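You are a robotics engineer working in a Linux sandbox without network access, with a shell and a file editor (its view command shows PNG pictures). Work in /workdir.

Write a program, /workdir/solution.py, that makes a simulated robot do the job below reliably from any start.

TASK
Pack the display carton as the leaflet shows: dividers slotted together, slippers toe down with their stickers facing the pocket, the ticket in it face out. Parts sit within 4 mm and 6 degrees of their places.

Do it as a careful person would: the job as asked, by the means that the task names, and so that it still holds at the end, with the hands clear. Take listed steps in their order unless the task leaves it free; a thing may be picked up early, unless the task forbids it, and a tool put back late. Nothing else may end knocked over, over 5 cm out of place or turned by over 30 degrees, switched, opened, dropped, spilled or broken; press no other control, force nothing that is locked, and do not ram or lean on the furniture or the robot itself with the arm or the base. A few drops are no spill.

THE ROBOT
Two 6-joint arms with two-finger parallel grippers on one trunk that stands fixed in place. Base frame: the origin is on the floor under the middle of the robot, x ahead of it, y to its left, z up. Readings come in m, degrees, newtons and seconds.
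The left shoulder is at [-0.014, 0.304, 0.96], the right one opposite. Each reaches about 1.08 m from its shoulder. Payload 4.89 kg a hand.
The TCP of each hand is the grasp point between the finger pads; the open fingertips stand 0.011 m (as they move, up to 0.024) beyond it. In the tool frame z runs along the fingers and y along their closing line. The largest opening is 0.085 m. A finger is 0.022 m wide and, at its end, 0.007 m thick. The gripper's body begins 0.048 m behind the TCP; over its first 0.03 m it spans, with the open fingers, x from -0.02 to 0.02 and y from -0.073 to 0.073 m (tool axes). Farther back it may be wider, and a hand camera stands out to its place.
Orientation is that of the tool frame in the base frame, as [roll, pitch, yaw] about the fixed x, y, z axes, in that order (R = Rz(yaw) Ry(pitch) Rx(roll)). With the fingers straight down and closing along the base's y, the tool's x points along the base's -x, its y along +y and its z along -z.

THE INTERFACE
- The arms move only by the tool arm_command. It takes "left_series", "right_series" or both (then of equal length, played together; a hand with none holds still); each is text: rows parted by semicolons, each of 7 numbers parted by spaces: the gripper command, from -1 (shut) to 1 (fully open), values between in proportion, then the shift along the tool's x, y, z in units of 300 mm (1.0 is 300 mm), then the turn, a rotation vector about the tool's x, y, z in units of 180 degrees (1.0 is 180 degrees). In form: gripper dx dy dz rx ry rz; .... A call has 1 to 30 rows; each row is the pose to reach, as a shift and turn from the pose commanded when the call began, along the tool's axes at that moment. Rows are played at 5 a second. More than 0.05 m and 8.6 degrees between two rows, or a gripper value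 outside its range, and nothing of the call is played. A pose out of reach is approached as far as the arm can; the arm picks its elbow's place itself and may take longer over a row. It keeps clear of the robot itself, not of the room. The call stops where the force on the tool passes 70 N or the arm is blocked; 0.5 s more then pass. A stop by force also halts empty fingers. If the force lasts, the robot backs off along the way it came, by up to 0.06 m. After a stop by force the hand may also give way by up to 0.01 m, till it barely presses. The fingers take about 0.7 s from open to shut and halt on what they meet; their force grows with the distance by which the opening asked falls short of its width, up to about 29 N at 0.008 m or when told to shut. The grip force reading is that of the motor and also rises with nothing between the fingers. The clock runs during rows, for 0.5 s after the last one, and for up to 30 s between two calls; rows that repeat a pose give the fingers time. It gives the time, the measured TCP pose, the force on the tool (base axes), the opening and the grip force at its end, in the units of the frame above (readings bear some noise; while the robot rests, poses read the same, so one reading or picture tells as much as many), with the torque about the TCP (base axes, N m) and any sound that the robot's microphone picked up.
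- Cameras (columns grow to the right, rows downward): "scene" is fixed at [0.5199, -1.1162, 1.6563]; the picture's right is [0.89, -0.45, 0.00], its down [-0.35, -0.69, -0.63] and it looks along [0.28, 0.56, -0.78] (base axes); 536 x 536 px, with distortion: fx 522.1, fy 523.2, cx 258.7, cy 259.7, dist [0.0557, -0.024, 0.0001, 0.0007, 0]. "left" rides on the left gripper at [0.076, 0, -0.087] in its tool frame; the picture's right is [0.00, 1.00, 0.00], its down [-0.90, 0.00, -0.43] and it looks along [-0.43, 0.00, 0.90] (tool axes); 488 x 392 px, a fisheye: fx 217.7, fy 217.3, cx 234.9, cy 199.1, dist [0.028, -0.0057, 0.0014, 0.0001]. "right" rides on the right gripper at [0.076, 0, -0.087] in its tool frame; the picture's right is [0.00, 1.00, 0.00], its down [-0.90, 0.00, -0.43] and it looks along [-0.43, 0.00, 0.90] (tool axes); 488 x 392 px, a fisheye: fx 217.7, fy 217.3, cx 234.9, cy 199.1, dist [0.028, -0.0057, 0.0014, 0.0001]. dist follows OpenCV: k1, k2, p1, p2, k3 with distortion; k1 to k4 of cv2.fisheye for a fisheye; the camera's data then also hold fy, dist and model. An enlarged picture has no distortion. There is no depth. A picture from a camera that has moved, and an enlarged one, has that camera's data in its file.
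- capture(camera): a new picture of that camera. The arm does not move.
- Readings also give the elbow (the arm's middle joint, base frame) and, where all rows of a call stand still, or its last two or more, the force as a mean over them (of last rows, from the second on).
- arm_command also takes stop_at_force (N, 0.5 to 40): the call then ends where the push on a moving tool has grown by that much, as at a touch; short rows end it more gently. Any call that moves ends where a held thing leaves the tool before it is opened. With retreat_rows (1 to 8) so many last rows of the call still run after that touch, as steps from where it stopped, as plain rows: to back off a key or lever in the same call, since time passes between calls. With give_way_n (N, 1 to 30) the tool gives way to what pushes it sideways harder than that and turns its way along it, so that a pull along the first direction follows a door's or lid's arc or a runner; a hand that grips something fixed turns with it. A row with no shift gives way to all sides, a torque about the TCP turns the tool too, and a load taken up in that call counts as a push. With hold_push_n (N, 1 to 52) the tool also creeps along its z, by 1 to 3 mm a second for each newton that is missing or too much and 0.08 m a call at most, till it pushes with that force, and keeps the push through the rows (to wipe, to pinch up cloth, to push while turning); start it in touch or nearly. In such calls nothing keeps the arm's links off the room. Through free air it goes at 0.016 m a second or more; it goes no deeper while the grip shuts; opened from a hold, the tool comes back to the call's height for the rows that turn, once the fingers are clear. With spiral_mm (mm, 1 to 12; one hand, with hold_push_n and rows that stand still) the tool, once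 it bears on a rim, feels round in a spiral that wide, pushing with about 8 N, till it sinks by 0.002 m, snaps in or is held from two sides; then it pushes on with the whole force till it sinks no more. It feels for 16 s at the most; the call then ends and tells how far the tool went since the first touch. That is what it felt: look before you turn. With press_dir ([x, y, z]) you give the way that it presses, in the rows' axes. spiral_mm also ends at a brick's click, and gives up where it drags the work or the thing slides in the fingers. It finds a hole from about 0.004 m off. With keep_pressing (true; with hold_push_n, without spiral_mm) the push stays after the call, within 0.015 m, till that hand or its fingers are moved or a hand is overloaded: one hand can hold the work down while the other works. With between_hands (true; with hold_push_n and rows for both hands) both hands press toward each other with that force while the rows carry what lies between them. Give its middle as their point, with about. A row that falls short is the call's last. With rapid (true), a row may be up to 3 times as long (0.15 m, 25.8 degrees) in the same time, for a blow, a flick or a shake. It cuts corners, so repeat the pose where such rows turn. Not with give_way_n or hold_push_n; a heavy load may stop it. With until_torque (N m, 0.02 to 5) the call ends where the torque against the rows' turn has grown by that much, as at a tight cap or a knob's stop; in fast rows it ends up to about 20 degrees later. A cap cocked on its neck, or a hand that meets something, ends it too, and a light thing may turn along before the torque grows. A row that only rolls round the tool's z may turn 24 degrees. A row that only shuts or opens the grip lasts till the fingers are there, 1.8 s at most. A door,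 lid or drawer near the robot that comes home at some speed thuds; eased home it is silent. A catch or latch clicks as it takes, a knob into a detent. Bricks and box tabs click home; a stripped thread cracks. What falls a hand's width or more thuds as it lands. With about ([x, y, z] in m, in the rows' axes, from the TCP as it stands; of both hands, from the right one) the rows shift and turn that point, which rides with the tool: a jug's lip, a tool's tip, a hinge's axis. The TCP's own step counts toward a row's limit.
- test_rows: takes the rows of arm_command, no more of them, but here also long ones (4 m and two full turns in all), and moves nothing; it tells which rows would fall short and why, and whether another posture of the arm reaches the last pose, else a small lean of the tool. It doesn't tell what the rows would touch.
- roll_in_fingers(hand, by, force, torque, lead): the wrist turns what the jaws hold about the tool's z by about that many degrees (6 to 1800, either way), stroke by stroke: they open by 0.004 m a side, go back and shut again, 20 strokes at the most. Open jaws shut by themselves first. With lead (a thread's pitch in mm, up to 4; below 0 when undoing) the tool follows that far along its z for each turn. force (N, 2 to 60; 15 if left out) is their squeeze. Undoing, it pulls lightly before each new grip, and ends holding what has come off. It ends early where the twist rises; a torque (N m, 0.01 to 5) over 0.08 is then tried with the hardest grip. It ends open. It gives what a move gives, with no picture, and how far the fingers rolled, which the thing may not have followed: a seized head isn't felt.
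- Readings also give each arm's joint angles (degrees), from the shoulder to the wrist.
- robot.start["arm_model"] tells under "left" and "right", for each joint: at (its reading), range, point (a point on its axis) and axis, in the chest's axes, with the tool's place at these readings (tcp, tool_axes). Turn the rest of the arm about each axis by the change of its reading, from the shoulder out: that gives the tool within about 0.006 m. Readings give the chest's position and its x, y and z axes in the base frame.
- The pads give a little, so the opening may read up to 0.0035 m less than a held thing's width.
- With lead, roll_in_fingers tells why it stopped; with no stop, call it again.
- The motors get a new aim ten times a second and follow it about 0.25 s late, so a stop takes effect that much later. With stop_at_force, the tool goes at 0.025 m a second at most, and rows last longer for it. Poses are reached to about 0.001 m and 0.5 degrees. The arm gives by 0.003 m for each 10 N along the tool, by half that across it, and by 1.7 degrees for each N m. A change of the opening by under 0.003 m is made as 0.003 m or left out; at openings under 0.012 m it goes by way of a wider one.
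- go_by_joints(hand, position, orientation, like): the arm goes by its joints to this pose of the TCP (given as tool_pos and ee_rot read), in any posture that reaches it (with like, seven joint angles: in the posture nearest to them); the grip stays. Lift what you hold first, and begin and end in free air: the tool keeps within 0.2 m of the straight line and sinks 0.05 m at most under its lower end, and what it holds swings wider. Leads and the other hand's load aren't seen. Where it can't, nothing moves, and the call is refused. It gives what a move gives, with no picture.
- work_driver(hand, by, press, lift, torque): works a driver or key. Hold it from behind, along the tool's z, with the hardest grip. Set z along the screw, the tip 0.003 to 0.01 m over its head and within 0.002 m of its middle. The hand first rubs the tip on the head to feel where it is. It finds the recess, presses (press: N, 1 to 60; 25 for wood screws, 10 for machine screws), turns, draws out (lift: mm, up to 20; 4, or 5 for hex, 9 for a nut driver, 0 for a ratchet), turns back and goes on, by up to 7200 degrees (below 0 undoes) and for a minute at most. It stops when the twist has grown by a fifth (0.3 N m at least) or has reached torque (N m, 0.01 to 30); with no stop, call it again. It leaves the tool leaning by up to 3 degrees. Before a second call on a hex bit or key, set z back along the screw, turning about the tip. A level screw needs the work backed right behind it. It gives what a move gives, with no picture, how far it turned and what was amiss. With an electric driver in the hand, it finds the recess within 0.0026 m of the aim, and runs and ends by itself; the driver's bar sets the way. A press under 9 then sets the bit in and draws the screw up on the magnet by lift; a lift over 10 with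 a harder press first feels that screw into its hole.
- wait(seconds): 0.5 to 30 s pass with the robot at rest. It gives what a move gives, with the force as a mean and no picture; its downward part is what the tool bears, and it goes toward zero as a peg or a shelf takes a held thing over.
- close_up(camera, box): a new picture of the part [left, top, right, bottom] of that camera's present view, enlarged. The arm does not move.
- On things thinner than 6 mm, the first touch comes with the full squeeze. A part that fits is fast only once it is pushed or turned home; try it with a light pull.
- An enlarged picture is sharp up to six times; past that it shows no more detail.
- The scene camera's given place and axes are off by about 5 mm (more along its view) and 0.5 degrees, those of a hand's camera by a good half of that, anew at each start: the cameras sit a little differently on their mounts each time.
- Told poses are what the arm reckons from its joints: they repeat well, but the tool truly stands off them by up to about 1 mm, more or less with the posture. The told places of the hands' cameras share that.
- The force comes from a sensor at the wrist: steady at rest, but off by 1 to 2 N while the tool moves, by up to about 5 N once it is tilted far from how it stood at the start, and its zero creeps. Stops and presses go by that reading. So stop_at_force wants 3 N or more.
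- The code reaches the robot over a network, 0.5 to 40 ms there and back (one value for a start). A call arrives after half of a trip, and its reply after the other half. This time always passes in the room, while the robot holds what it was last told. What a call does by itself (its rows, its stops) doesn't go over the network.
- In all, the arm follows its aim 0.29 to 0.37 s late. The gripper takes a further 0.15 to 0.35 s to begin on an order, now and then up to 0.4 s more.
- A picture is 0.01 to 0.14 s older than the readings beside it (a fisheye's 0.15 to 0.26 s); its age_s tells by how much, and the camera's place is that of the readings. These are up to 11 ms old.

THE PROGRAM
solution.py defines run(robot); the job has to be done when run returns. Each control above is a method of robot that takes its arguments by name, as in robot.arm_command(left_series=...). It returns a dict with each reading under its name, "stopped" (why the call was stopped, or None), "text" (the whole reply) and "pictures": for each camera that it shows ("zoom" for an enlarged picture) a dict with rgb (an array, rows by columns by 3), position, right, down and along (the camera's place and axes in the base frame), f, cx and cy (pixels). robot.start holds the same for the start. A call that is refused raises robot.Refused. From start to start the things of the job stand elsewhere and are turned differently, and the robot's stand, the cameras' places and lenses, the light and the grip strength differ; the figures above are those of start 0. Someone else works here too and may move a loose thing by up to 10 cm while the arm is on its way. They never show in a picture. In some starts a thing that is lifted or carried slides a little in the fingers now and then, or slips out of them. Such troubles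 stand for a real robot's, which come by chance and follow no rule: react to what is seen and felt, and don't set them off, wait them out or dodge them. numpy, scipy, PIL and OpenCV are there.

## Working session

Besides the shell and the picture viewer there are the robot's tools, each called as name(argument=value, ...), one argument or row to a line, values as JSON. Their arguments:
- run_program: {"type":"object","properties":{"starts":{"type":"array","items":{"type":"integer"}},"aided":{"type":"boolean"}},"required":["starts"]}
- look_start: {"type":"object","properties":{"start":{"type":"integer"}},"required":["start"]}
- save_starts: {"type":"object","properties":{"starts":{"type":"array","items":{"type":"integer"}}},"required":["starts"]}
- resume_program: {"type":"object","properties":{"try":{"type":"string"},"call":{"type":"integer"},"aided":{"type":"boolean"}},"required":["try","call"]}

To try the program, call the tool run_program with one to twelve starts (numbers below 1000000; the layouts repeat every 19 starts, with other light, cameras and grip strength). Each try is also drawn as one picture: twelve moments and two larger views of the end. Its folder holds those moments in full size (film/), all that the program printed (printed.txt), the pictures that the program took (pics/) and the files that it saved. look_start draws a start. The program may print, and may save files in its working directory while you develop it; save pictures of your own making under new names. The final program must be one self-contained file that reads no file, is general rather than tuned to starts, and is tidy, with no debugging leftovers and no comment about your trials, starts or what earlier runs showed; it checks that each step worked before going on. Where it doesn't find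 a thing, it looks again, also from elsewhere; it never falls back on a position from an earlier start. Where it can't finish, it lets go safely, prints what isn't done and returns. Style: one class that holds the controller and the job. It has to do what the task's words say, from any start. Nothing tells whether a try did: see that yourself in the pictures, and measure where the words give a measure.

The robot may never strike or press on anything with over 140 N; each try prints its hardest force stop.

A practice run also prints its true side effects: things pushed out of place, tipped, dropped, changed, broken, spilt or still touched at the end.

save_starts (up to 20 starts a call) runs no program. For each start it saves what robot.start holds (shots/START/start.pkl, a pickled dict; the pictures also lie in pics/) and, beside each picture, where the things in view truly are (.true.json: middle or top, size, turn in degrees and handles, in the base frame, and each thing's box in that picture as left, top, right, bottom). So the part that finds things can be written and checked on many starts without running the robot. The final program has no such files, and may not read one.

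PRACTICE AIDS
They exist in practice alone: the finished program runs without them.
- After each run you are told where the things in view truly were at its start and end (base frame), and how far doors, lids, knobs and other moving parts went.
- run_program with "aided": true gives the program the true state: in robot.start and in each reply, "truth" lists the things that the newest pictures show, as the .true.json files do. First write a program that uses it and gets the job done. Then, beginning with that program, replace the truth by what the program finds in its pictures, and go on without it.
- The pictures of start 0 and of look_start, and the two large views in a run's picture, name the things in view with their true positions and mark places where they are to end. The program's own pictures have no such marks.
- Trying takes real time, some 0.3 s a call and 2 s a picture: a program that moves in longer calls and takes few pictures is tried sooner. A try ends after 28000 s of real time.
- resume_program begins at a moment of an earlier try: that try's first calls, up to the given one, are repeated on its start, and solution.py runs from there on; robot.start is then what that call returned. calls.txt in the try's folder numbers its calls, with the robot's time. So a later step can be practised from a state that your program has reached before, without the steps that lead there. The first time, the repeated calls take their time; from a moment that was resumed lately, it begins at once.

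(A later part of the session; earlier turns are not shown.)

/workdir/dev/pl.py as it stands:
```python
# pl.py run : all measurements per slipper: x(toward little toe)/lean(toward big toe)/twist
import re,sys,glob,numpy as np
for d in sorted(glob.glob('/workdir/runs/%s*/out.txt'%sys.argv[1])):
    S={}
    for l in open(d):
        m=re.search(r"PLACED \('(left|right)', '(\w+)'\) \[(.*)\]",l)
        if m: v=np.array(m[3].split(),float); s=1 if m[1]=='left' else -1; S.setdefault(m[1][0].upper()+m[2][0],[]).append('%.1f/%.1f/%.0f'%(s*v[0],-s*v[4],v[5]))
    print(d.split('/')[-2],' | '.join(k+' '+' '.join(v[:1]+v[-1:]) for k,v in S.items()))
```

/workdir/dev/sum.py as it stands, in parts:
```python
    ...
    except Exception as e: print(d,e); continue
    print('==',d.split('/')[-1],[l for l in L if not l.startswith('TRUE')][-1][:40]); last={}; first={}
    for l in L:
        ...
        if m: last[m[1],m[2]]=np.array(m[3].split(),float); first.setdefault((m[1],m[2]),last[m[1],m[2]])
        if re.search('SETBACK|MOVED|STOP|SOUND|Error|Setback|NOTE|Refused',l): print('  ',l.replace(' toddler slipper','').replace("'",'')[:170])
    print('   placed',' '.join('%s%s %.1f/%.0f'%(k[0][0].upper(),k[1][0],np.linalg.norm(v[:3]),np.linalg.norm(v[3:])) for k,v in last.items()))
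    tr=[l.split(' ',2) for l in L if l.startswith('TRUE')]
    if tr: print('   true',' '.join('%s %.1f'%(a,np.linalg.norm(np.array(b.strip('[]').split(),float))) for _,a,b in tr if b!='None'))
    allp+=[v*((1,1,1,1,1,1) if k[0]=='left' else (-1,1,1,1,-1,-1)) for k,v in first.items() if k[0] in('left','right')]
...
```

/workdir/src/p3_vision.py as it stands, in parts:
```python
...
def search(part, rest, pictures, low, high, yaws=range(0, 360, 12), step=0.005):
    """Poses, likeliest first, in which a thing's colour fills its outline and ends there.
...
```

```bash
cd /workdir && r=$(ls runs | tail -1 | cut -c1-3); python3 dev/sum.py $r | grep -v "^   placed\|^   true" | cut -c1-150 | head -70
```

```text
== 026_start10 960 c504 empty_hand
   192 c100 MOVED left green [0.811, -0.06, 0.766] -161.0 -> [0.903, -0.035, 0.766] -161.0 0 [0.74, 0.792] tool [0.78, 0.03, 0.82]
   196 c101 SETBACK in approach_slipper (left, green) it is not where it was
   273 c139 STOP row 1 (right hand): the held thing left the tool; the comma [-0.6, -1.5, 3.3] 0.0451
   368 c188 MOVED left yellow [0.985, -0.04, 0.766] -142.0 -> [0.991, -0.047, 0.767] -143.0 1 [0.739, 0.794] tool [1.0, -0.06, 0.78]
   482 c246 MOVED right pink [0.918, -0.207, 0.767] -83.0 -> [0.921, -0.207, 0.81] -72.0 54 [0.731, 0.889] tool [0.94, -0.2, 0.82]
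   482 c246 STOP row 5 (right hand): the held thing left the tool; the comma [1.4, -0.6, 3.0] 0.012
   484 c246 SETBACK in close_on (right, pink) it did not come up
   673 c344 MOVED right green [0.933, -0.779, 0.805] -38.0 -> [0.951, -0.756, 0.766] -27.0 0 [0.74, 0.792] tool [0.92, -0.77, 0.84]
   673 c344 STOP row 7 (right hand): the held thing left the tool; the comma [0.9, 0.3, 3.1] 0.0
   675 c344 SETBACK in line_up (right, green) the arm did not arrive (stopped in row 7 (right hand): the held thing left the tool; the commanded pose 
   759 c391 PLACED (left, blue) [ 3.9 -0.2 -0.7 -0.5 1.6 -0.6] NOTE bad q 0.88 fit 321
   800 c416 PLACED (left, yellow) [ 3.8 -0.1 -0.6 -0.3 1.3 -0.5] NOTE bad q 0.83 fit 345
   840 c441 PLACED (right, pink) [-4.3 -1.1 -0.5 0.6 -3.2 0.3] NOTE bad q 0.84 fit 374
   849 c444 SETBACK in close_on (right, pink) the fingers met something on their way in
== 026_start11 836 c428 SETBACK in lay_down ('right', '
   280 c143 PLACED (left, blue) [ 3.9 -1.5 -0.5 0.4 0.9 0.3] NOTE bad q 0.96 fit 193
   313 c163 PLACED (left, blue) [ 4.5 -0.9 -0.7 0.1 3.1 -1.4] NOTE bad q 0.97 fit 205
   563 c296 PLACED (right, pink) [-4.8 -0.6 -0.2 -0.1 -3.6 0.1] NOTE bad q 0.81 fit 244
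   570 c299 SETBACK in close_on (right, pink) the fingers met something on their way in
   697 c366 SETBACK in close_on (right, pink) the fingers met something on their way in
   752 c391 MOVED left pink [0.984, -0.343, 0.82] 85.0 -> [0.985, -0.344, 0.924] 85.0 90 [0.847, 1.0] tool [0.98, -0.34, 0.98]
   754 c392 MOVED display carton [0.949, -0.375, 0.782] -94.0 -> [0.879, -0.366, 0.797] -76.0 16 [0.738, 0.856] tool [0.85, -0.33, 0.98]
   754 c392 MOVED long divider [0.954, -0.375, 0.782] -94.0 -> [0.883, -0.365, 0.798] -76.0 17 [0.761, 0.835] tool [0.85, -0.33, 0.98]
   754 c392 MOVED short divider [0.953, -0.375, 0.782] -4.0 -> [0.882, -0.364, 0.798] 14.0 16 [0.745, 0.85] tool [0.85, -0.33, 0.98]
   754 c392 MOVED short divider [0.953, -0.375, 0.782] -4.0 -> [0.866, -0.297, 0.798] 14.0 16 [0.745, 0.85] tool [0.85, -0.33, 0.98]
   754 c392 MOVED short divider [0.953, -0.375, 0.782] -4.0 -> [0.899, -0.432, 0.798] 13.0 16 [0.745, 0.85] tool [0.85, -0.33, 0.98]
   754 c392 MOVED left yellow [0.989, -0.279, 0.819] 85.0 -> [0.875, -0.265, 0.84] 106.0 107 [0.759, 0.922] tool [0.85, -0.33, 0.98]
   754 c392 MOVED left pink [0.985, -0.344, 0.924] 85.0 -> [0.849, -0.331, 0.931] 85.0 92 [0.854, 1.008] tool [0.85, -0.33, 0.98]
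   754 c392 MOVED left blue [0.978, -0.416, 0.819] 85.0 -> [0.907, -0.399, 0.84] 104.0 106 [0.759, 0.922] tool [0.85, -0.33, 0.98]
   754 c392 MOVED left green [0.972, -0.483, 0.819] 86.0 -> [0.923, -0.465, 0.84] 104.0 106 [0.759, 0.922] tool [0.85, -0.33, 0.98]
   756 c395 SETBACK in line_up (right, pink) the carton is not where it was
   759 c397 MOVED left pink [0.849, -0.331, 0.931] 85.0 -> [0.848, -0.332, 0.948] 85.0 92 [0.871, 1.025] tool [0.85, -0.33, 1.0]
   760 c398 MOVED display carton [0.882, -0.365, 0.794] -76.0 -> [0.856, -0.233, 0.782] -70.0 0 [0.74, 0.825] tool [0.84, -0.24, 0.85]
   760 c398 MOVED long divider [0.886, -0.364, 0.794] -76.0 -> [0.86, -0.232, 0.782] -70.0 0 [0.744, 0.82] tool [0.84, -0.24, 0.85]
   760 c398 MOVED short divider [0.885, -0.363, 0.794] 14.0 -> [0.86, -0.232, 0.782] 21.0 0 [0.744, 0.82] tool [0.84, -0.24, 0.85]
   760 c398 MOVED short divider [0.885, -0.363, 0.794] 14.0 -> [0.836, -0.167, 0.782] 20.0 1 [0.744, 0.82] tool [0.84, -0.24, 0.85]
   760 c398 MOVED short divider [0.885, -0.363, 0.794] 14.0 -> [0.884, -0.297, 0.782] 20.0 1 [0.744, 0.82] tool [0.84, -0.24, 0.85]
   760 c398 MOVED left yellow [0.88, -0.263, 0.836] 106.0 -> [0.855, -0.128, 0.819] 110.0 88 [0.739, 0.898] tool [0.84, -0.24, 0.85]
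   760 c398 MOVED left pink [0.848, -0.332, 0.948] 85.0 -> [0.842, -0.191, 0.853] -4.0 14 [0.816, 0.89] tool [0.84, -0.24, 0.85]
   760 c398 MOVED left blue [0.913, -0.398, 0.836] 104.0 -> [0.901, -0.26, 0.818] 112.0 90 [0.74, 0.897] tool [0.84, -0.24, 0.85]
   760 c398 MOVED left green [0.929, -0.464, 0.836] 104.0 -> [0.923, -0.322, 0.819] 106.0 89 [0.74, 0.897] tool [0.84, -0.24, 0.85]
   760 c398 STOP row 20 (right hand): the force on the tool passed its limit [0.2, -0.6, 6.1] 0.0296
   766 c398 SETBACK in lay_down (right, pink) the arm did not arrive (stopped in row 20 (right hand): the force on the tool passed its limit at 79 N (
   767 c400 MOVED left pink [0.845, -0.191, 0.855] -5.0 -> [0.847, -0.19, 0.997] -9.0 13 [0.962, 1.033] tool [0.84, -0.24, 1.0]
   770 c401 MOVED display carton [0.856, -0.229, 0.782] -73.0 -> [0.851, -0.218, 0.782] -69.0 0 [0.74, 0.825] tool [0.83, -0.23, 0.85]
   770 c401 MOVED long divider [0.86, -0.228, 0.782] -73.0 -> [0.855, -0.217, 0.782] -69.0 0 [0.744, 0.82] tool [0.83, -0.23, 0.85]
   770 c401 MOVED short divider [0.86, -0.229, 0.782] 17.0 -> [0.855, -0.218, 0.782] 21.0 0 [0.744, 0.82] tool [0.83, -0.23, 0.85]
   770 c401 MOVED short divider [0.86, -0.229, 0.782] 17.0 -> [0.831, -0.152, 0.782] 21.0 1 [0.744, 0.82] tool [0.83, -0.23, 0.85]
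   770 c401 MOVED short divider [0.86, -0.229, 0.782] 17.0 -> [0.879, -0.282, 0.782] 21.0 1 [0.744, 0.82] tool [0.83, -0.23, 0.85]
   770 c401 MOVED left yellow [0.859, -0.124, 0.819] 107.0 -> [0.845, -0.107, 0.821] 111.0 81 [0.742, 0.901] tool [0.83, -0.23, 0.85]
   770 c401 MOVED left pink [0.847, -0.19, 0.997] -9.0 -> [0.853, -0.189, 0.868] -16.0 26 [0.809, 0.927] tool [0.83, -0.23, 0.85]
   770 c401 MOVED left blue [0.899, -0.258, 0.819] 107.0 -> [0.896, -0.245, 0.818] 111.0 90 [0.739, 0.897] tool [0.83, -0.23, 0.85]
   770 c401 MOVED left green [0.919, -0.322, 0.819] 106.0 -> [0.92, -0.308, 0.818] 111.0 90 [0.739, 0.897] tool [0.83, -0.23, 0.85]
   770 c401 STOP row 8 (right hand): the force on the tool passed its limit [0.0, 0.2, -0.7] 0.0293
   772 c401 SETBACK in lay_down (right, pink) the arm did not arrive (stopped in row 8 (right hand): the force on the tool passed its limit at 77 N (t
   774 c403 MOVED left pink [0.854, -0.189, 0.871] -16.0 -> [0.853, -0.189, 1.021] -15.0 26 [0.962, 1.08] tool [0.84, -0.23, 1.0]
   777 c404 MOVED left yellow [0.843, -0.114, 0.821] 112.0 -> [0.834, -0.105, 0.822] 116.0 81 [0.742, 0.901] tool [0.83, -0.23, 0.84]
   777 c404 MOVED left pink [0.853, -0.189, 1.021] -15.0 -> [0.845, -0.185, 0.861] -15.0 23 [0.807, 0.916] tool [0.83, -0.23, 0.84]
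   779 c404 SETBACK in lay_down (right, pink) the arm did not arrive (None)
   781 c406 MOVED display carton [0.847, -0.216, 0.782] -66.0 -> [0.843, -0.208, 0.782] -65.0 0 [0.74, 0.825] tool [0.84, -0.22, 0.97]
   781 c406 MOVED long divider [0.851, -0.214, 0.782] -66.0 -> [0.847, -0.206, 0.782] -65.0 0 [0.744, 0.82] tool [0.84, -0.22, 0.97]
   781 c406 MOVED short divider [0.85, -0.214, 0.781] 24.0 -> [0.847, -0.207, 0.782] 25.0 1 [0.744, 0.82] tool [0.84, -0.22, 0.97]
   781 c406 MOVED short divider [0.85, -0.214, 0.781] 24.0 -> [0.818, -0.144, 0.782] 25.0 1 [0.744, 0.82] tool [0.84, -0.22, 0.97]
   781 c406 MOVED short divider [0.85, -0.214, 0.781] 24.0 -> [0.876, -0.269, 0.782] 25.0 1 [0.744, 0.82] tool [0.84, -0.22, 0.97]
   781 c406 MOVED left pink [0.845, -0.187, 0.86] -16.0 -> [0.855, -0.176, 0.991] -15.0 22 [0.937, 1.046] tool [0.84, -0.22, 0.97]
   781 c406 MOVED left blue [0.894, -0.239, 0.817] 114.0 -> [0.891, -0.231, 0.818] 116.0 90 [0.738, 0.897] tool [0.84, -0.22, 0.97]
   781 c406 MOVED left green [0.921, -0.301, 0.818] 115.0 -> [0.919, -0.292, 0.818] 116.0 90 [0.739, 0.897] tool [0.84, -0.22, 0.97]
   784 c407 MOVED left pink [0.855, -0.176, 0.991] -15.0 -> [0.847, -0.179, 0.856] -18.0 16 [0.81, 0.903] tool [0.83, -0.23, 0.84]
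   786 c407 SETBACK in lay_down (right, pink) the arm did not arrive (None)
```

```bash
cd /workdir; python3 - <<'E'
import re
t=open('/workdir/dev/sum.py').read()
t=t.replace("""        if re.search('SETBACK|MOVED|STOP|SOUND|Error|Setback|NOTE|Refused',l): print('  ',l.replace(' toddler slipper','').replace("'",'')[:170])""",
"""        if re.search('SETBACK|STOP.*force|Error|NOTE|Refused'+'|MOVED'*('-v' in sys.argv),l):
            l=re.sub(r"^\\d+ |SETBACK in |PLACED |NOTE bad |'| toddler slipper|\\(stopped in row \\d+ \\(right hand\\): |; the comm.*|the arm did not arrive | tool \\[.*",'',l); l=re.sub(r'\\((\\w)\\w+, (\\w)[\\w ]*\\)',lambda m:m[1].upper()+m[2],l)
            key=l[-25:]; cnt[key]=cnt.get(key,0)+1
            if cnt[key]<3 and sum(min(c,2) for c in cnt.values())<(30 if '-v' in sys.argv else 9): print('  ',l[:130])""").replace("last={};","cnt={}; last={};").replace("    print('   placed'","    if '-p' in sys.argv: print('   placed'").replace("if tr: print","if tr and '-p' in sys.argv: print")
open('/workdir/dev/sum.py','w').write(t)
E
python3 dev/sum.py '026_start1[2-8]' | cut -c1-130; python3 dev/pl.py 026
```

```text
== 026_start12 612 c329 empty_hand
   c189 approach_slipper Ry it is not where it was
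== 026_start13 1036 c499 SETBACK in spot_for ('left', '
   c316 Rb [ 0.8 -0.6 0.5 -0.4 3.1 5.1] q 0.75 fit 282
   c316 Rg [ 0.5 -0.1 -0.1 -0.8 3.3 4.5] q 0.76 fit 289
   c338 Rb [-0.1 -4. 1.9 -3.7 3.5 3. ] q 0.75 fit 308
   c360 Rg [ 0.2 -1.5 0.7 1. 2.7 4.8] q 0.68 fit 314
   c408 Lg [ 4.1 -0.2 -0.8 -0.4 2.2 1.7] q 1.00 fit 347
   c408 Lb [ 5.5 -1. -0.4 0.2 4.4 -0.7] q 0.99 fit 348
   c408 Lp [ 4. -0.1 -0. -0.6 2.5 -0.4] q 0.98 fit 349
   c408 Ry [-2.4 -2.6 1.6 -1. -2.7 -0.4] q 0.79 fit 353
== 026_start14 923 c489 empty_hand
   c178 Ly [ 3.8 -1. -0.4 0.7 2.2 -0.3] q 0.86 fit 198
   c182 Lb [ 3.9 -0.1 -0.2 0.3 2. -0.1] q 0.84 fit 201
   c207 close_on Ly the fingers met something on their way in
   c222 close_on Ly the fingers met something on their way in
   c257 pack_part Ly it is not found
   c275 spot_for Ly there is no way to grip it
   c405 Lp [ 4.9 -1.2 -0.4 0.4 3.2 -0.4] q 0.96 fit 437
   c446 Ry [-1.5 -4.3 2.1 -1.3 -1.5 -0.6] q 0.77 fit 493
== 026_start15 588 c306 empty_hand
== 026_start16 765 c436 empty_hand
   c10 find_carton the carton is not found
   c108 Lg [ 0.8 -0.6 -0.9 -0. -1.6 -3.4] q 0.98 fit 206
   c135 line_up Lb the held thing left the tool
   c190 Lp [ 0.8 -0.8 -0.4 -0.3 -2.1 -3.2] q 0.98 fit 254
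   c211 Lp [ 0.1 -1. -0.3 -0.2 -2.4 -3.9] q 0.95 fit 258
   c254 Lp [ 4. -1.4 -1.5 0.4 5.3 -2.6] q 0.97 fit 267
   c368 line_up Rg the held thing left the tool
   c381 approach_slipper Rg it is not where it was
== 026_start17 906 c483 empty_hand
   c175 approach_slipper Ly it is not where it was
   c222 Ly [ 3.8 -0.5 -0.7 -0.4 1.4 1.3] q 0.93 fit 237
   c346 Lb [ 3.9 -0.6 -0.6 -0.3 2.4 2.7] q 0.96 fit 296
   c346 Lp [ 3.8 -1.3 -0.6 -0.2 2.3 2. ] q 0.99 fit 297
   c394 Ry [ 0.9 -3.3 1.4 -0.9 2. 3.5] q 0.80 fit 328
   c434 Tc [-1.1 1.1 -4.7 0.9 -0.4 -0.4] q 0.96 fit 379
   c441 close_on Tc the fingers did not get hold of it
   c453 pack_part Tc it is not found
== 026_start18 1490 c814 SETBACK in spot_for ('left', '
   c23 close_on Ld it did not come up
   c128 Lg [ 3.8 -0.5 -0.5 -0.3 2.5 2.4] q 0.96 fit 205
   c248 Lp [ 3.5 -1.5 -0.8 -0.2 0.8 3. ] q 0.96 fit 230
   c270 Lp [ 3.7 -1.1 -0.4 -0.1 1.2 1.1] q 0.94 fit 235
   c296 Lp [ 4.7 -0.2 -0.9 -0.5 4.7 -0.6] q 0.94 fit 243
   c327 Lp [ 3.7 -1.9 -0.5 -0.1 1.1 3.4] q 0.93 fit 256
   c349 Lp [ 4.6 -1.3 -0.9 -0.1 3.7 0.3] q 0.98 fit 260
   c353 Lb [ 3.9 -0.5 -0.6 -0.5 1.6 3.2] q 0.90 fit 263
calibrate median 0.79 0.66@14:48 0.71@16:54 0.71@18:28 0.75@15:29 0.75@17:25
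measure_held median 0.79 0.13@13:328 0.14@13:302 0.16@13:246 0.16@13:300 0.16@13:326
follow_carton median 0.92 0.14@13:378 0.17@18:473 0.68@18:163 0.72@17:201 0.72@17:412
sits_well median 0.76 0.15@14:565 0.15@18:344 0.15@18:459 0.18@12:283 0.18@18:346
see_again median 0.98 0.00@12:205 0.00@14:477 0.00@17:200 0.20@16:326 0.56@14:256
first placements 56 mean [ 1.7 -0.8  0.1  0.1 -1.2 -0.5] sd [1.1 0.5 0.4 0.4 1.4 2. ] x [-0.5  0.2  0.8  1.6  2.5  3.2  3.8]
026_start10 Lg 0.9/1.3/-2 2.6/-0.2/-2 | Lb 3.1/-0.4/0 3.1/-0.6/-1 | Lp 1.6/1.9/0 2.0/0.9/-0 | Ly 3.1/-0.5/-0 3.4/-0.8/-1 | Ry 2.1/0.5/0 2.2/-0.7/1 | Rp 2.9/-0.3/0 1.0/1.7/1 | Rb 3.1/-0.3/-2 2.8/-1.0/-1 | Rg 2.5/0.8/-4 2.4/-0.5/-4
026_start11 Lg 1.9/1.4/1 1.9/0.2/0 | Lb 3.9/-0.9/0 3.2/-0.2/-0 | Lp 2.2/1.6/0 2.2/0.5/1 | Ly 2.2/1.2/-0 2.1/0.4/-0 | Ry 3.1/-1.4/0 3.1/-1.4/0 | Rp 4.8/-3.6/0 4.8/-3.6/0 | Rb 2.2/0.2/-1 2.2/0.2/-1 | Rg 0.8/2.3/-0 0.8/2.3/-0
026_start12 Lg 1.4/1.2/-1 2.0/0.5/-1 | Lb 1.7/0.8/-2 3.4/-1.4/-1 | Lp 1.6/1.3/-1 2.7/0.7/0 | Ly 1.4/1.0/-2 2.3/-0.2/-1 | Ry 2.8/-0.4/-2 2.6/-1.1/-2 | Rp 2.3/0.8/-1 2.1/0.7/-0 | Rb 1.3/2.1/-1 1.3/1.5/-1 | Rg 2.8/-0.7/-1 2.5/-0.9/-1
026_start13 Lg 2.7/0.1/3 4.1/-2.2/2 | Lb 2.4/0.6/0 5.5/-4.4/-1 | Lp 1.4/1.6/-0 4.0/-2.5/-0 | Ly 2.2/1.2/1 2.9/-0.5/2 | Ry 2.8/-0.5/0 2.4/-2.7/-0 | Rp 0.4/2.7/3 0.5/1.4/3 | Rb -0.1/3.5/3 -0.6/2.9/5 | Rg -0.5/3.0/4 -1.3/3.4/7
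026_start14 Lg 1.7/1.2/-0 3.6/-1.6/-0 | Lb 3.7/-1.2/1 2.9/-0.9/-1 | Lp 3.0/-0.6/-1 2.8/0.1/0 | Ly 3.8/-2.2/-0 3.8/-2.2/-0 | Ry 2.6/0.3/0 1.3/1.4/0 | Rp 1.9/1.4/-0 3.3/-0.7/0 | Rb 1.0/2.9/-1 0.7/1.6/1 | Rg 0.8/2.6/0 0.8/1.3/0
026_start15 Lg 0.7/2.4/-2 1.2/1.7/-1 | Lb 1.3/2.3/-1 1.8/1.1/-0 | Lp 1.3/1.7/-3 1.6/0.6/-2 | Ly 1.4/1.6/-2 1.5/1.3/-2 | Ry 2.5/0.0/-2 2.3/-0.7/-2 | Rp 3.3/-0.6/-1 3.3/-1.1/-2 | Rb 2.4/-0.1/-1 2.4/-0.2/-1 | Rg -0.0/2.7/4 -0.8/2.4/4
026_start16 Lg 0.8/1.6/-3 2.7/-0.3/1 | Lb 2.4/0.9/0 3.0/-1.1/-0 | Lp 0.8/2.1/-3 3.0/-1.1/-2 | Ly 1.8/1.7/-0 2.1/-0.1/0 | Ry 3.5/-0.6/-3 3.3/-1.6/-3 | Rp 0.6/3.2/0 0.3/2.7/0 | Rb 1.1/2.3/1 0.8/1.8/1 | Rg 0.7/2.7/1 0.4/1.8/1
026_start17 Lg 1.8/0.8/1 3.1/-1.8/0 | Lb 2.3/1.1/3 2.9/-0.5/4 | Lp 3.1/-0.3/2 2.1/0.3/2 | Ly 3.8/-1.4/1 1.9/-0.2/-1 | Ry 0.2/2.7/3 0.1/1.5/4 | Rp 0.3/2.9/3 1.0/0.8/3 | Rb 0.8/2.3/2 0.9/1.3/3 | Rg 0.2/2.3/4 0.8/0.7/4
026_start18 Lg 3.8/-2.5/2 4.5/-3.6/2 | Lb 2.4/1.1/2 3.4/-1.9/2 | Lp 3.0/-0.2/2 0.5/2.0/1 | Ly 1.4/1.7/-1 1.3/1.3/-0 | Ry 2.2/0.9/1 2.1/-1.3/-0 | Rp 0.0/3.6/4 2.0/-1.4/4 | Rb 0.3/2.6/4 1.1/2.4/5 | Rg 0.5/2.3/2 2.2/-0.3/2
```

```bash
cd /workdir && wc -l src/*.py dev/debug.py && cat src/p0_head.py src/p1_geo.py src/p2_things.py
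```

```text
    7 src/p0_head.py
   89 src/p1_geo.py
  142 src/p2_things.py
  307 src/p3_vision.py
  156 src/p4_arm.py
  657 src/p5_control.py
   74 dev/debug.py
 1432 total
import itertools

import cv2
import numpy as np
from scipy import ndimage
from scipy.spatial.transform import Rotation


# ---------------------------------------------------------------- geometry

def unit(v):
    v = np.asarray(v, float)
    return v / (np.linalg.norm(v, axis=-1, keepdims=True) + 1e-12)


def turn(axes, degrees):
    return Rotation.from_euler(axes, degrees, degrees=True).as_matrix()


def from_vector(v):
    return cv2.Rodrigues(np.array(v, float))[0]


def to_vector(R):
    return Rotation.from_matrix(R).as_rotvec()


def pose(p=(0, 0, 0), R=np.eye(3)):
    T = np.eye(4)
    T[:3, :3], T[:3, 3] = R, p
    return T


def frame(p, axes):
    """The pose at p whose axes come nearest to the three given ones."""
    u, _, vt = np.linalg.svd(np.transpose(axes))
    return pose(p, u @ vt)


def inverse(T):
    return pose(-T[:3, :3].T @ T[:3, 3], T[:3, :3].T)


def apply(T, points):
    return np.asarray(points, float) @ T[:3, :3].T + T[:3, 3]


def raised(T, height):
    return pose((0, 0, height)) @ T


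def backed(tool, distance):
    return tool @ pose((0, 0, -distance))


def nudge(x):
    """The pose for a shift (m) and a rotation vector (degrees)."""
    return pose(x[:3], from_vector(np.radians(x[3:6])))


def pivot(point, axis, degrees):
    R = from_vector(np.radians(degrees) * np.asarray(axis))
    return pose(point - R @ point, R)


def blend(A, B, share):
    swing = from_vector(share * to_vector(A[:3, :3].T @ B[:3, :3]))
    return pose(A[:3, 3] + share * (B[:3, 3] - A[:3, 3]), A[:3, :3] @ swing)


def apart(A, B):
    """Distance (m) and angle (degrees) between two poses."""
    cosine = (np.sum(A[:3, :3] * B[:3, :3]) - 1) / 2
    return np.array([np.linalg.norm(A[:3, 3] - B[:3, 3]), np.degrees(np.arccos(np.clip(cosine, -1, 1)))])


def near(A, B, distance, degrees):
    return bool(np.all(apart(A, B) < (distance, degrees)))


def heading(v):
    return np.degrees(np.arctan2(v[1], v[0]))


def angle_about(axis, a, b):
    """The turn about the axis that takes direction a to direction b."""
    return np.degrees(np.arctan2(np.linalg.det([axis, a, b]), a @ b - (a @ axis) * (b @ axis)))


def corners(low, high):
    return np.array(list(itertools.product(*zip(low, high))), float)


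def ramp(x, zero, one):
    return np.clip((x - zero) / (one - zero), 0, 1)


# ---------------------------------------------------------------- the things
# Carton, rack, leaflet: origin on the bench, x to the right and y to the back of someone facing them.
# Cards: origin in the middle, x along, z up, print toward -y.
# Slippers: origin in the middle, y to the toe, z from the sole to the strap.

BENCH = 0.74
CARTON = np.array([0.1435, 0.0635, 0.085])
CARTON_FLOOR, CELL_PITCH = 0.004, 0.069
POCKET = np.array([(-0.0555, -0.0715, 0.017), (0.0555, -0.0635, 0.044)])
RACK = np.array([0.150, 0.063, 0.008])
RACK_SLOTS, RACK_SEAT, RACK_RAILS = (0.045, 0.0, -0.045), 0.077, 0.03
LEAFLET_HALF_WIDTH, LEAFLET_LENGTH, LEAFLET_LEAN = 0.21, 0.297, 28
CARDS = {"long": np.array([0.1395, 0.0015, 0.038]), "short": np.array([0.0595, 0.0015, 0.038]),
         "ticket": np.array([0.05, 0.0015, 0.041])}
SLIPPER = np.array([0.031, 0.0755, 0.026])
HEEL_WIDTH = 0.05
STICKER, STICKER_RADIUS = np.array([0, -0.0508, -0.0115]), 0.0128
SLIPPER_COLOURS = ("yellow", "pink", "blue", "green")
# Sections of a left slipper in mm: y, left and right edge, and for the strap its height.
SOLE = [(-73.9, -2.7, 2.1), (-71.9, -8.8, 8.8), (-67.8, -15.1, 15.2), (-59.8, -20.8, 20.7), (-50.2, -22.2, 22.5),
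        (-19.9, -23.6, 21.9), (0, -26.3, 24.6), (20, -27.9, 30.5), (35, -28.9, 31.7), (43, -27.6, 30.9),
        (52, -22.1, 29.6), (61, -13.9, 26.5), (68.1, -4.4, 22.6), (72.3, 3.6, 16.3), (73.5, 7.9, 11.7)]
STRAP = [(-0.7, -27.5, 27.5, 51.9), (36.7, -30.7, 31.9, 42.8), (48.8, -25.1, 31.4, 39.1)]
# Holds on a slipper, the surest first: y, z, the axis along which the fingers close, and how wide they open.
HOLDS = [(0.022, -0.002, 0, 0.085), (0.024, 0.013, 1, 0.085), (-0.045, -0.012, 0, 0.08), (0.022, -0.003, 2, 0.085),
         (-0.055, -0.016, 2, 0.04)]
TOE_DOWN = np.array([(-1.0, 0, 0), (0, 0, -1), (0, -1, 0)])
LITTLE_TOE = {"left": 1, "right": -1}  # its side in the carton

# The parts in the leaflet's order, each with its place in the carton.
PLACES = {("long", "divider"): pose((0, 0, CARTON_FLOOR + CARDS["long"][2]))}
PLACES.update({("short", f"divider {k + 2}"): pose((k * CELL_PITCH, 0, CARTON_FLOOR + CARDS["short"][2]), turn("z", 90))
               for k in (-1, 0, 1)})
PLACES.update({(foot, SLIPPER_COLOURS[k]): pose(((k - 1.5) * CELL_PITCH, row, CARTON_FLOOR + SLIPPER[1]), TOE_DOWN)
               for foot, row, order in (("left", 0.029, (3, 2, 1, 0)), ("right", -0.029, (0, 1, 2, 3)))
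               for k in order})
PLACES["ticket", "card"] = pose((0, -0.0667, 0.02 + CARDS["ticket"][2]))
SLIPPERS = [part for part in PLACES if part[0] not in CARDS]
DIVIDERS = [part for part in PLACES if part[0] in ("long", "short")]


def rim(polygon, spacing=0.005):
    """Samples round a flat face (anticlockwise): point, direction, outward direction, face normal."""
    polygon = np.asarray(polygon, float)
    sides = np.roll(polygon, -1, 0) - polygon
    facing, rows = unit(np.cross(polygon, sides).sum(0)), []
    for start, side in zip(polygon, sides):
        count = max(2, round(np.linalg.norm(side) / spacing))
        rows += [(start + side * (k + 0.5) / count, unit(side), np.cross(unit(side), facing), facing)
                 for k in range(count)]
    return np.array(rows)


def level_rectangle(x, y, z):
    return [(-x, -y, z), (x, -y, z), (x, y, z), (-x, y, z)]


def sticker_ring(share=1.0):
    angles = np.linspace(0, 2 * np.pi, 16, endpoint=False)
    return STICKER + share * STICKER_RADIUS * np.c_[np.cos(angles), np.sin(angles), 0 * angles]


# A model is a list of parts: the outline of convex "solids" or the "rims" of faces, with the "colour"
# on the inner side of these edges (None for any) and how true to shape they are (m).

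def carton_model(pocket=True):
    inner = rim(level_rectangle(*(CARTON - (0.003, 0.003, 0))), 0.008)
    inner[:, 2] *= -1
    solids = [corners(CARTON * (-1, -1, 0), CARTON)] + [corners(*POCKET)] * pocket
    return [{"solids": solids, "colour": "card", "tolerance": 0.0002},
            {"rims": inner, "colour": "vivid", "tolerance": 0.0002}]


def rack_model():
    return [{"solids": [corners(RACK * (-1, -1, 0), RACK)], "colour": "card", "tolerance": 0.0005}]


def leaflet_model():
    sheet = corners((-LEAFLET_HALF_WIDTH, 0, 0), (LEAFLET_HALF_WIDTH, 0.002, LEAFLET_LENGTH))
    return [{"solids": [sheet @ turn("x", LEAFLET_LEAN)], "colour": "white", "tolerance": 0.002}]


def card_model(kind, colour=None):
    half = CARDS[kind]
    cuts = [(0, 0, 0)] if kind == "ticket" else [(0.003, 0, 0), (0, 0, 0.005)]
    outline = {"solids": [np.vstack([corners(cut - half, half - cut) for cut in cuts])],
               "colour": colour, "tolerance": 0.0003}
    slots = {"rims": np.array([((k * CELL_PITCH + side * 0.0048, y, half[2]), (0, 1, 0), (-side, 0, 0), (0, 0, 1))
                               for k in (-1, 0, 1) for side in (-1, 1) for y in np.linspace(-0.001, 0.001, 6)]),
             "colour": "light", "tolerance": 0.0002}
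    return [outline, slots] if kind == "long" else [outline]


def card_top_model(kind):
    return [{"rims": rim(level_rectangle(*(CARDS[kind] - (0 if kind == "ticket" else 0.002, 0, 0))), 0.008),
             "colour": "light", "tolerance": 0.0004}]


def slipper_model(foot, colour, squash=1.0):
    sole = [[(x, y, z) for x in (left, right) for z in (4, 16.3)] for y, left, right in SOLE]
    arc = np.linspace(0, np.pi, 13)
    strap = [np.c_[(left + right + (right - left) * np.cos(arc)) / 2, y + 0 * arc, 15 + (top - 15) * np.sin(arc)]
             for y, left, right, top in STRAP]
    stretch = np.array([squash if foot == "left" else -squash, 1, 1]) / 1000
    solids = [(np.vstack(piece) - (0.75, 0, 26)) * stretch for piece in (sole[:6], sole[5:7], sole[6:], strap)]
    sticker = sticker_ring(1.015) * (squash, 1, 1) - stretch * (0.75, 0, 0)
    return [{"solids": solids, "colour": colour, "tolerance": 0.0004},
            {"rims": rim(sticker), "colour": None, "tolerance": 0.0003}]


def moved_model(T, model):
    """The same model, told in another frame."""
    return [{**part, "solids": [apply(T, solid) for solid in part["solids"]]} if "solids" in part else
            {**part, "rims": part["rims"] @ T[:3, :3].T + np.outer((1, 0, 0, 0), T[:3, 3])} for part in model]


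def carton_boxes(T):
    low, high = CARTON * (-1, -1, 0), CARTON
    walls = [(low, (high[0], low[1] + 0.007, high[2])), (low, (low[0] + 0.007, *high[1:])),
             ((low[0], high[1] - 0.007, 0), high), ((high[0] - 0.007, *low[1:]), high)]
    return [(T, *box) for box in (*walls, POCKET)]


def body_boxes(part, T):
    """A part at its pose as boxes (pose, low, high)."""
    if part[0] in CARDS:
        return [(T, -CARDS[part[0]], CARDS[part[0]])]
    return [(T, np.array(low), np.array(high)) for low, high in (
        ((-0.015, -0.074, -0.026), (0.015, 0, -0.009)), ((-0.0225, -0.064, -0.026), (0.0225, 0.074, -0.009)),
        ((-0.031, 0, -0.026), (0.031, 0.055, 0.008)), ((-0.02, 0, 0), (0.02, 0.048, 0.026)))]


def body_balls(part):
    """A part as balls (x, y, z, radius) in its own frame."""
    if part[0] in CARDS:
        x, _, z = CARDS[part[0]] - 0.003
        return np.array([(a, 0, b, 0.003) for a in np.linspace(-x, x, 9) for b in (-z, 0, z)])
    sole = [(x, y, -0.017, 0.009) for y, half in ((-0.066, 0), (-0.05, 0.014), (-0.02, 0.014), (0.04, 0.022),
                                                  (0.066, 0.01)) for x in (-half, half)]
    return np.array([*sole, (0, 0.012, 0, 0.026), (0, 0.036, -0.004, 0.022)])
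```

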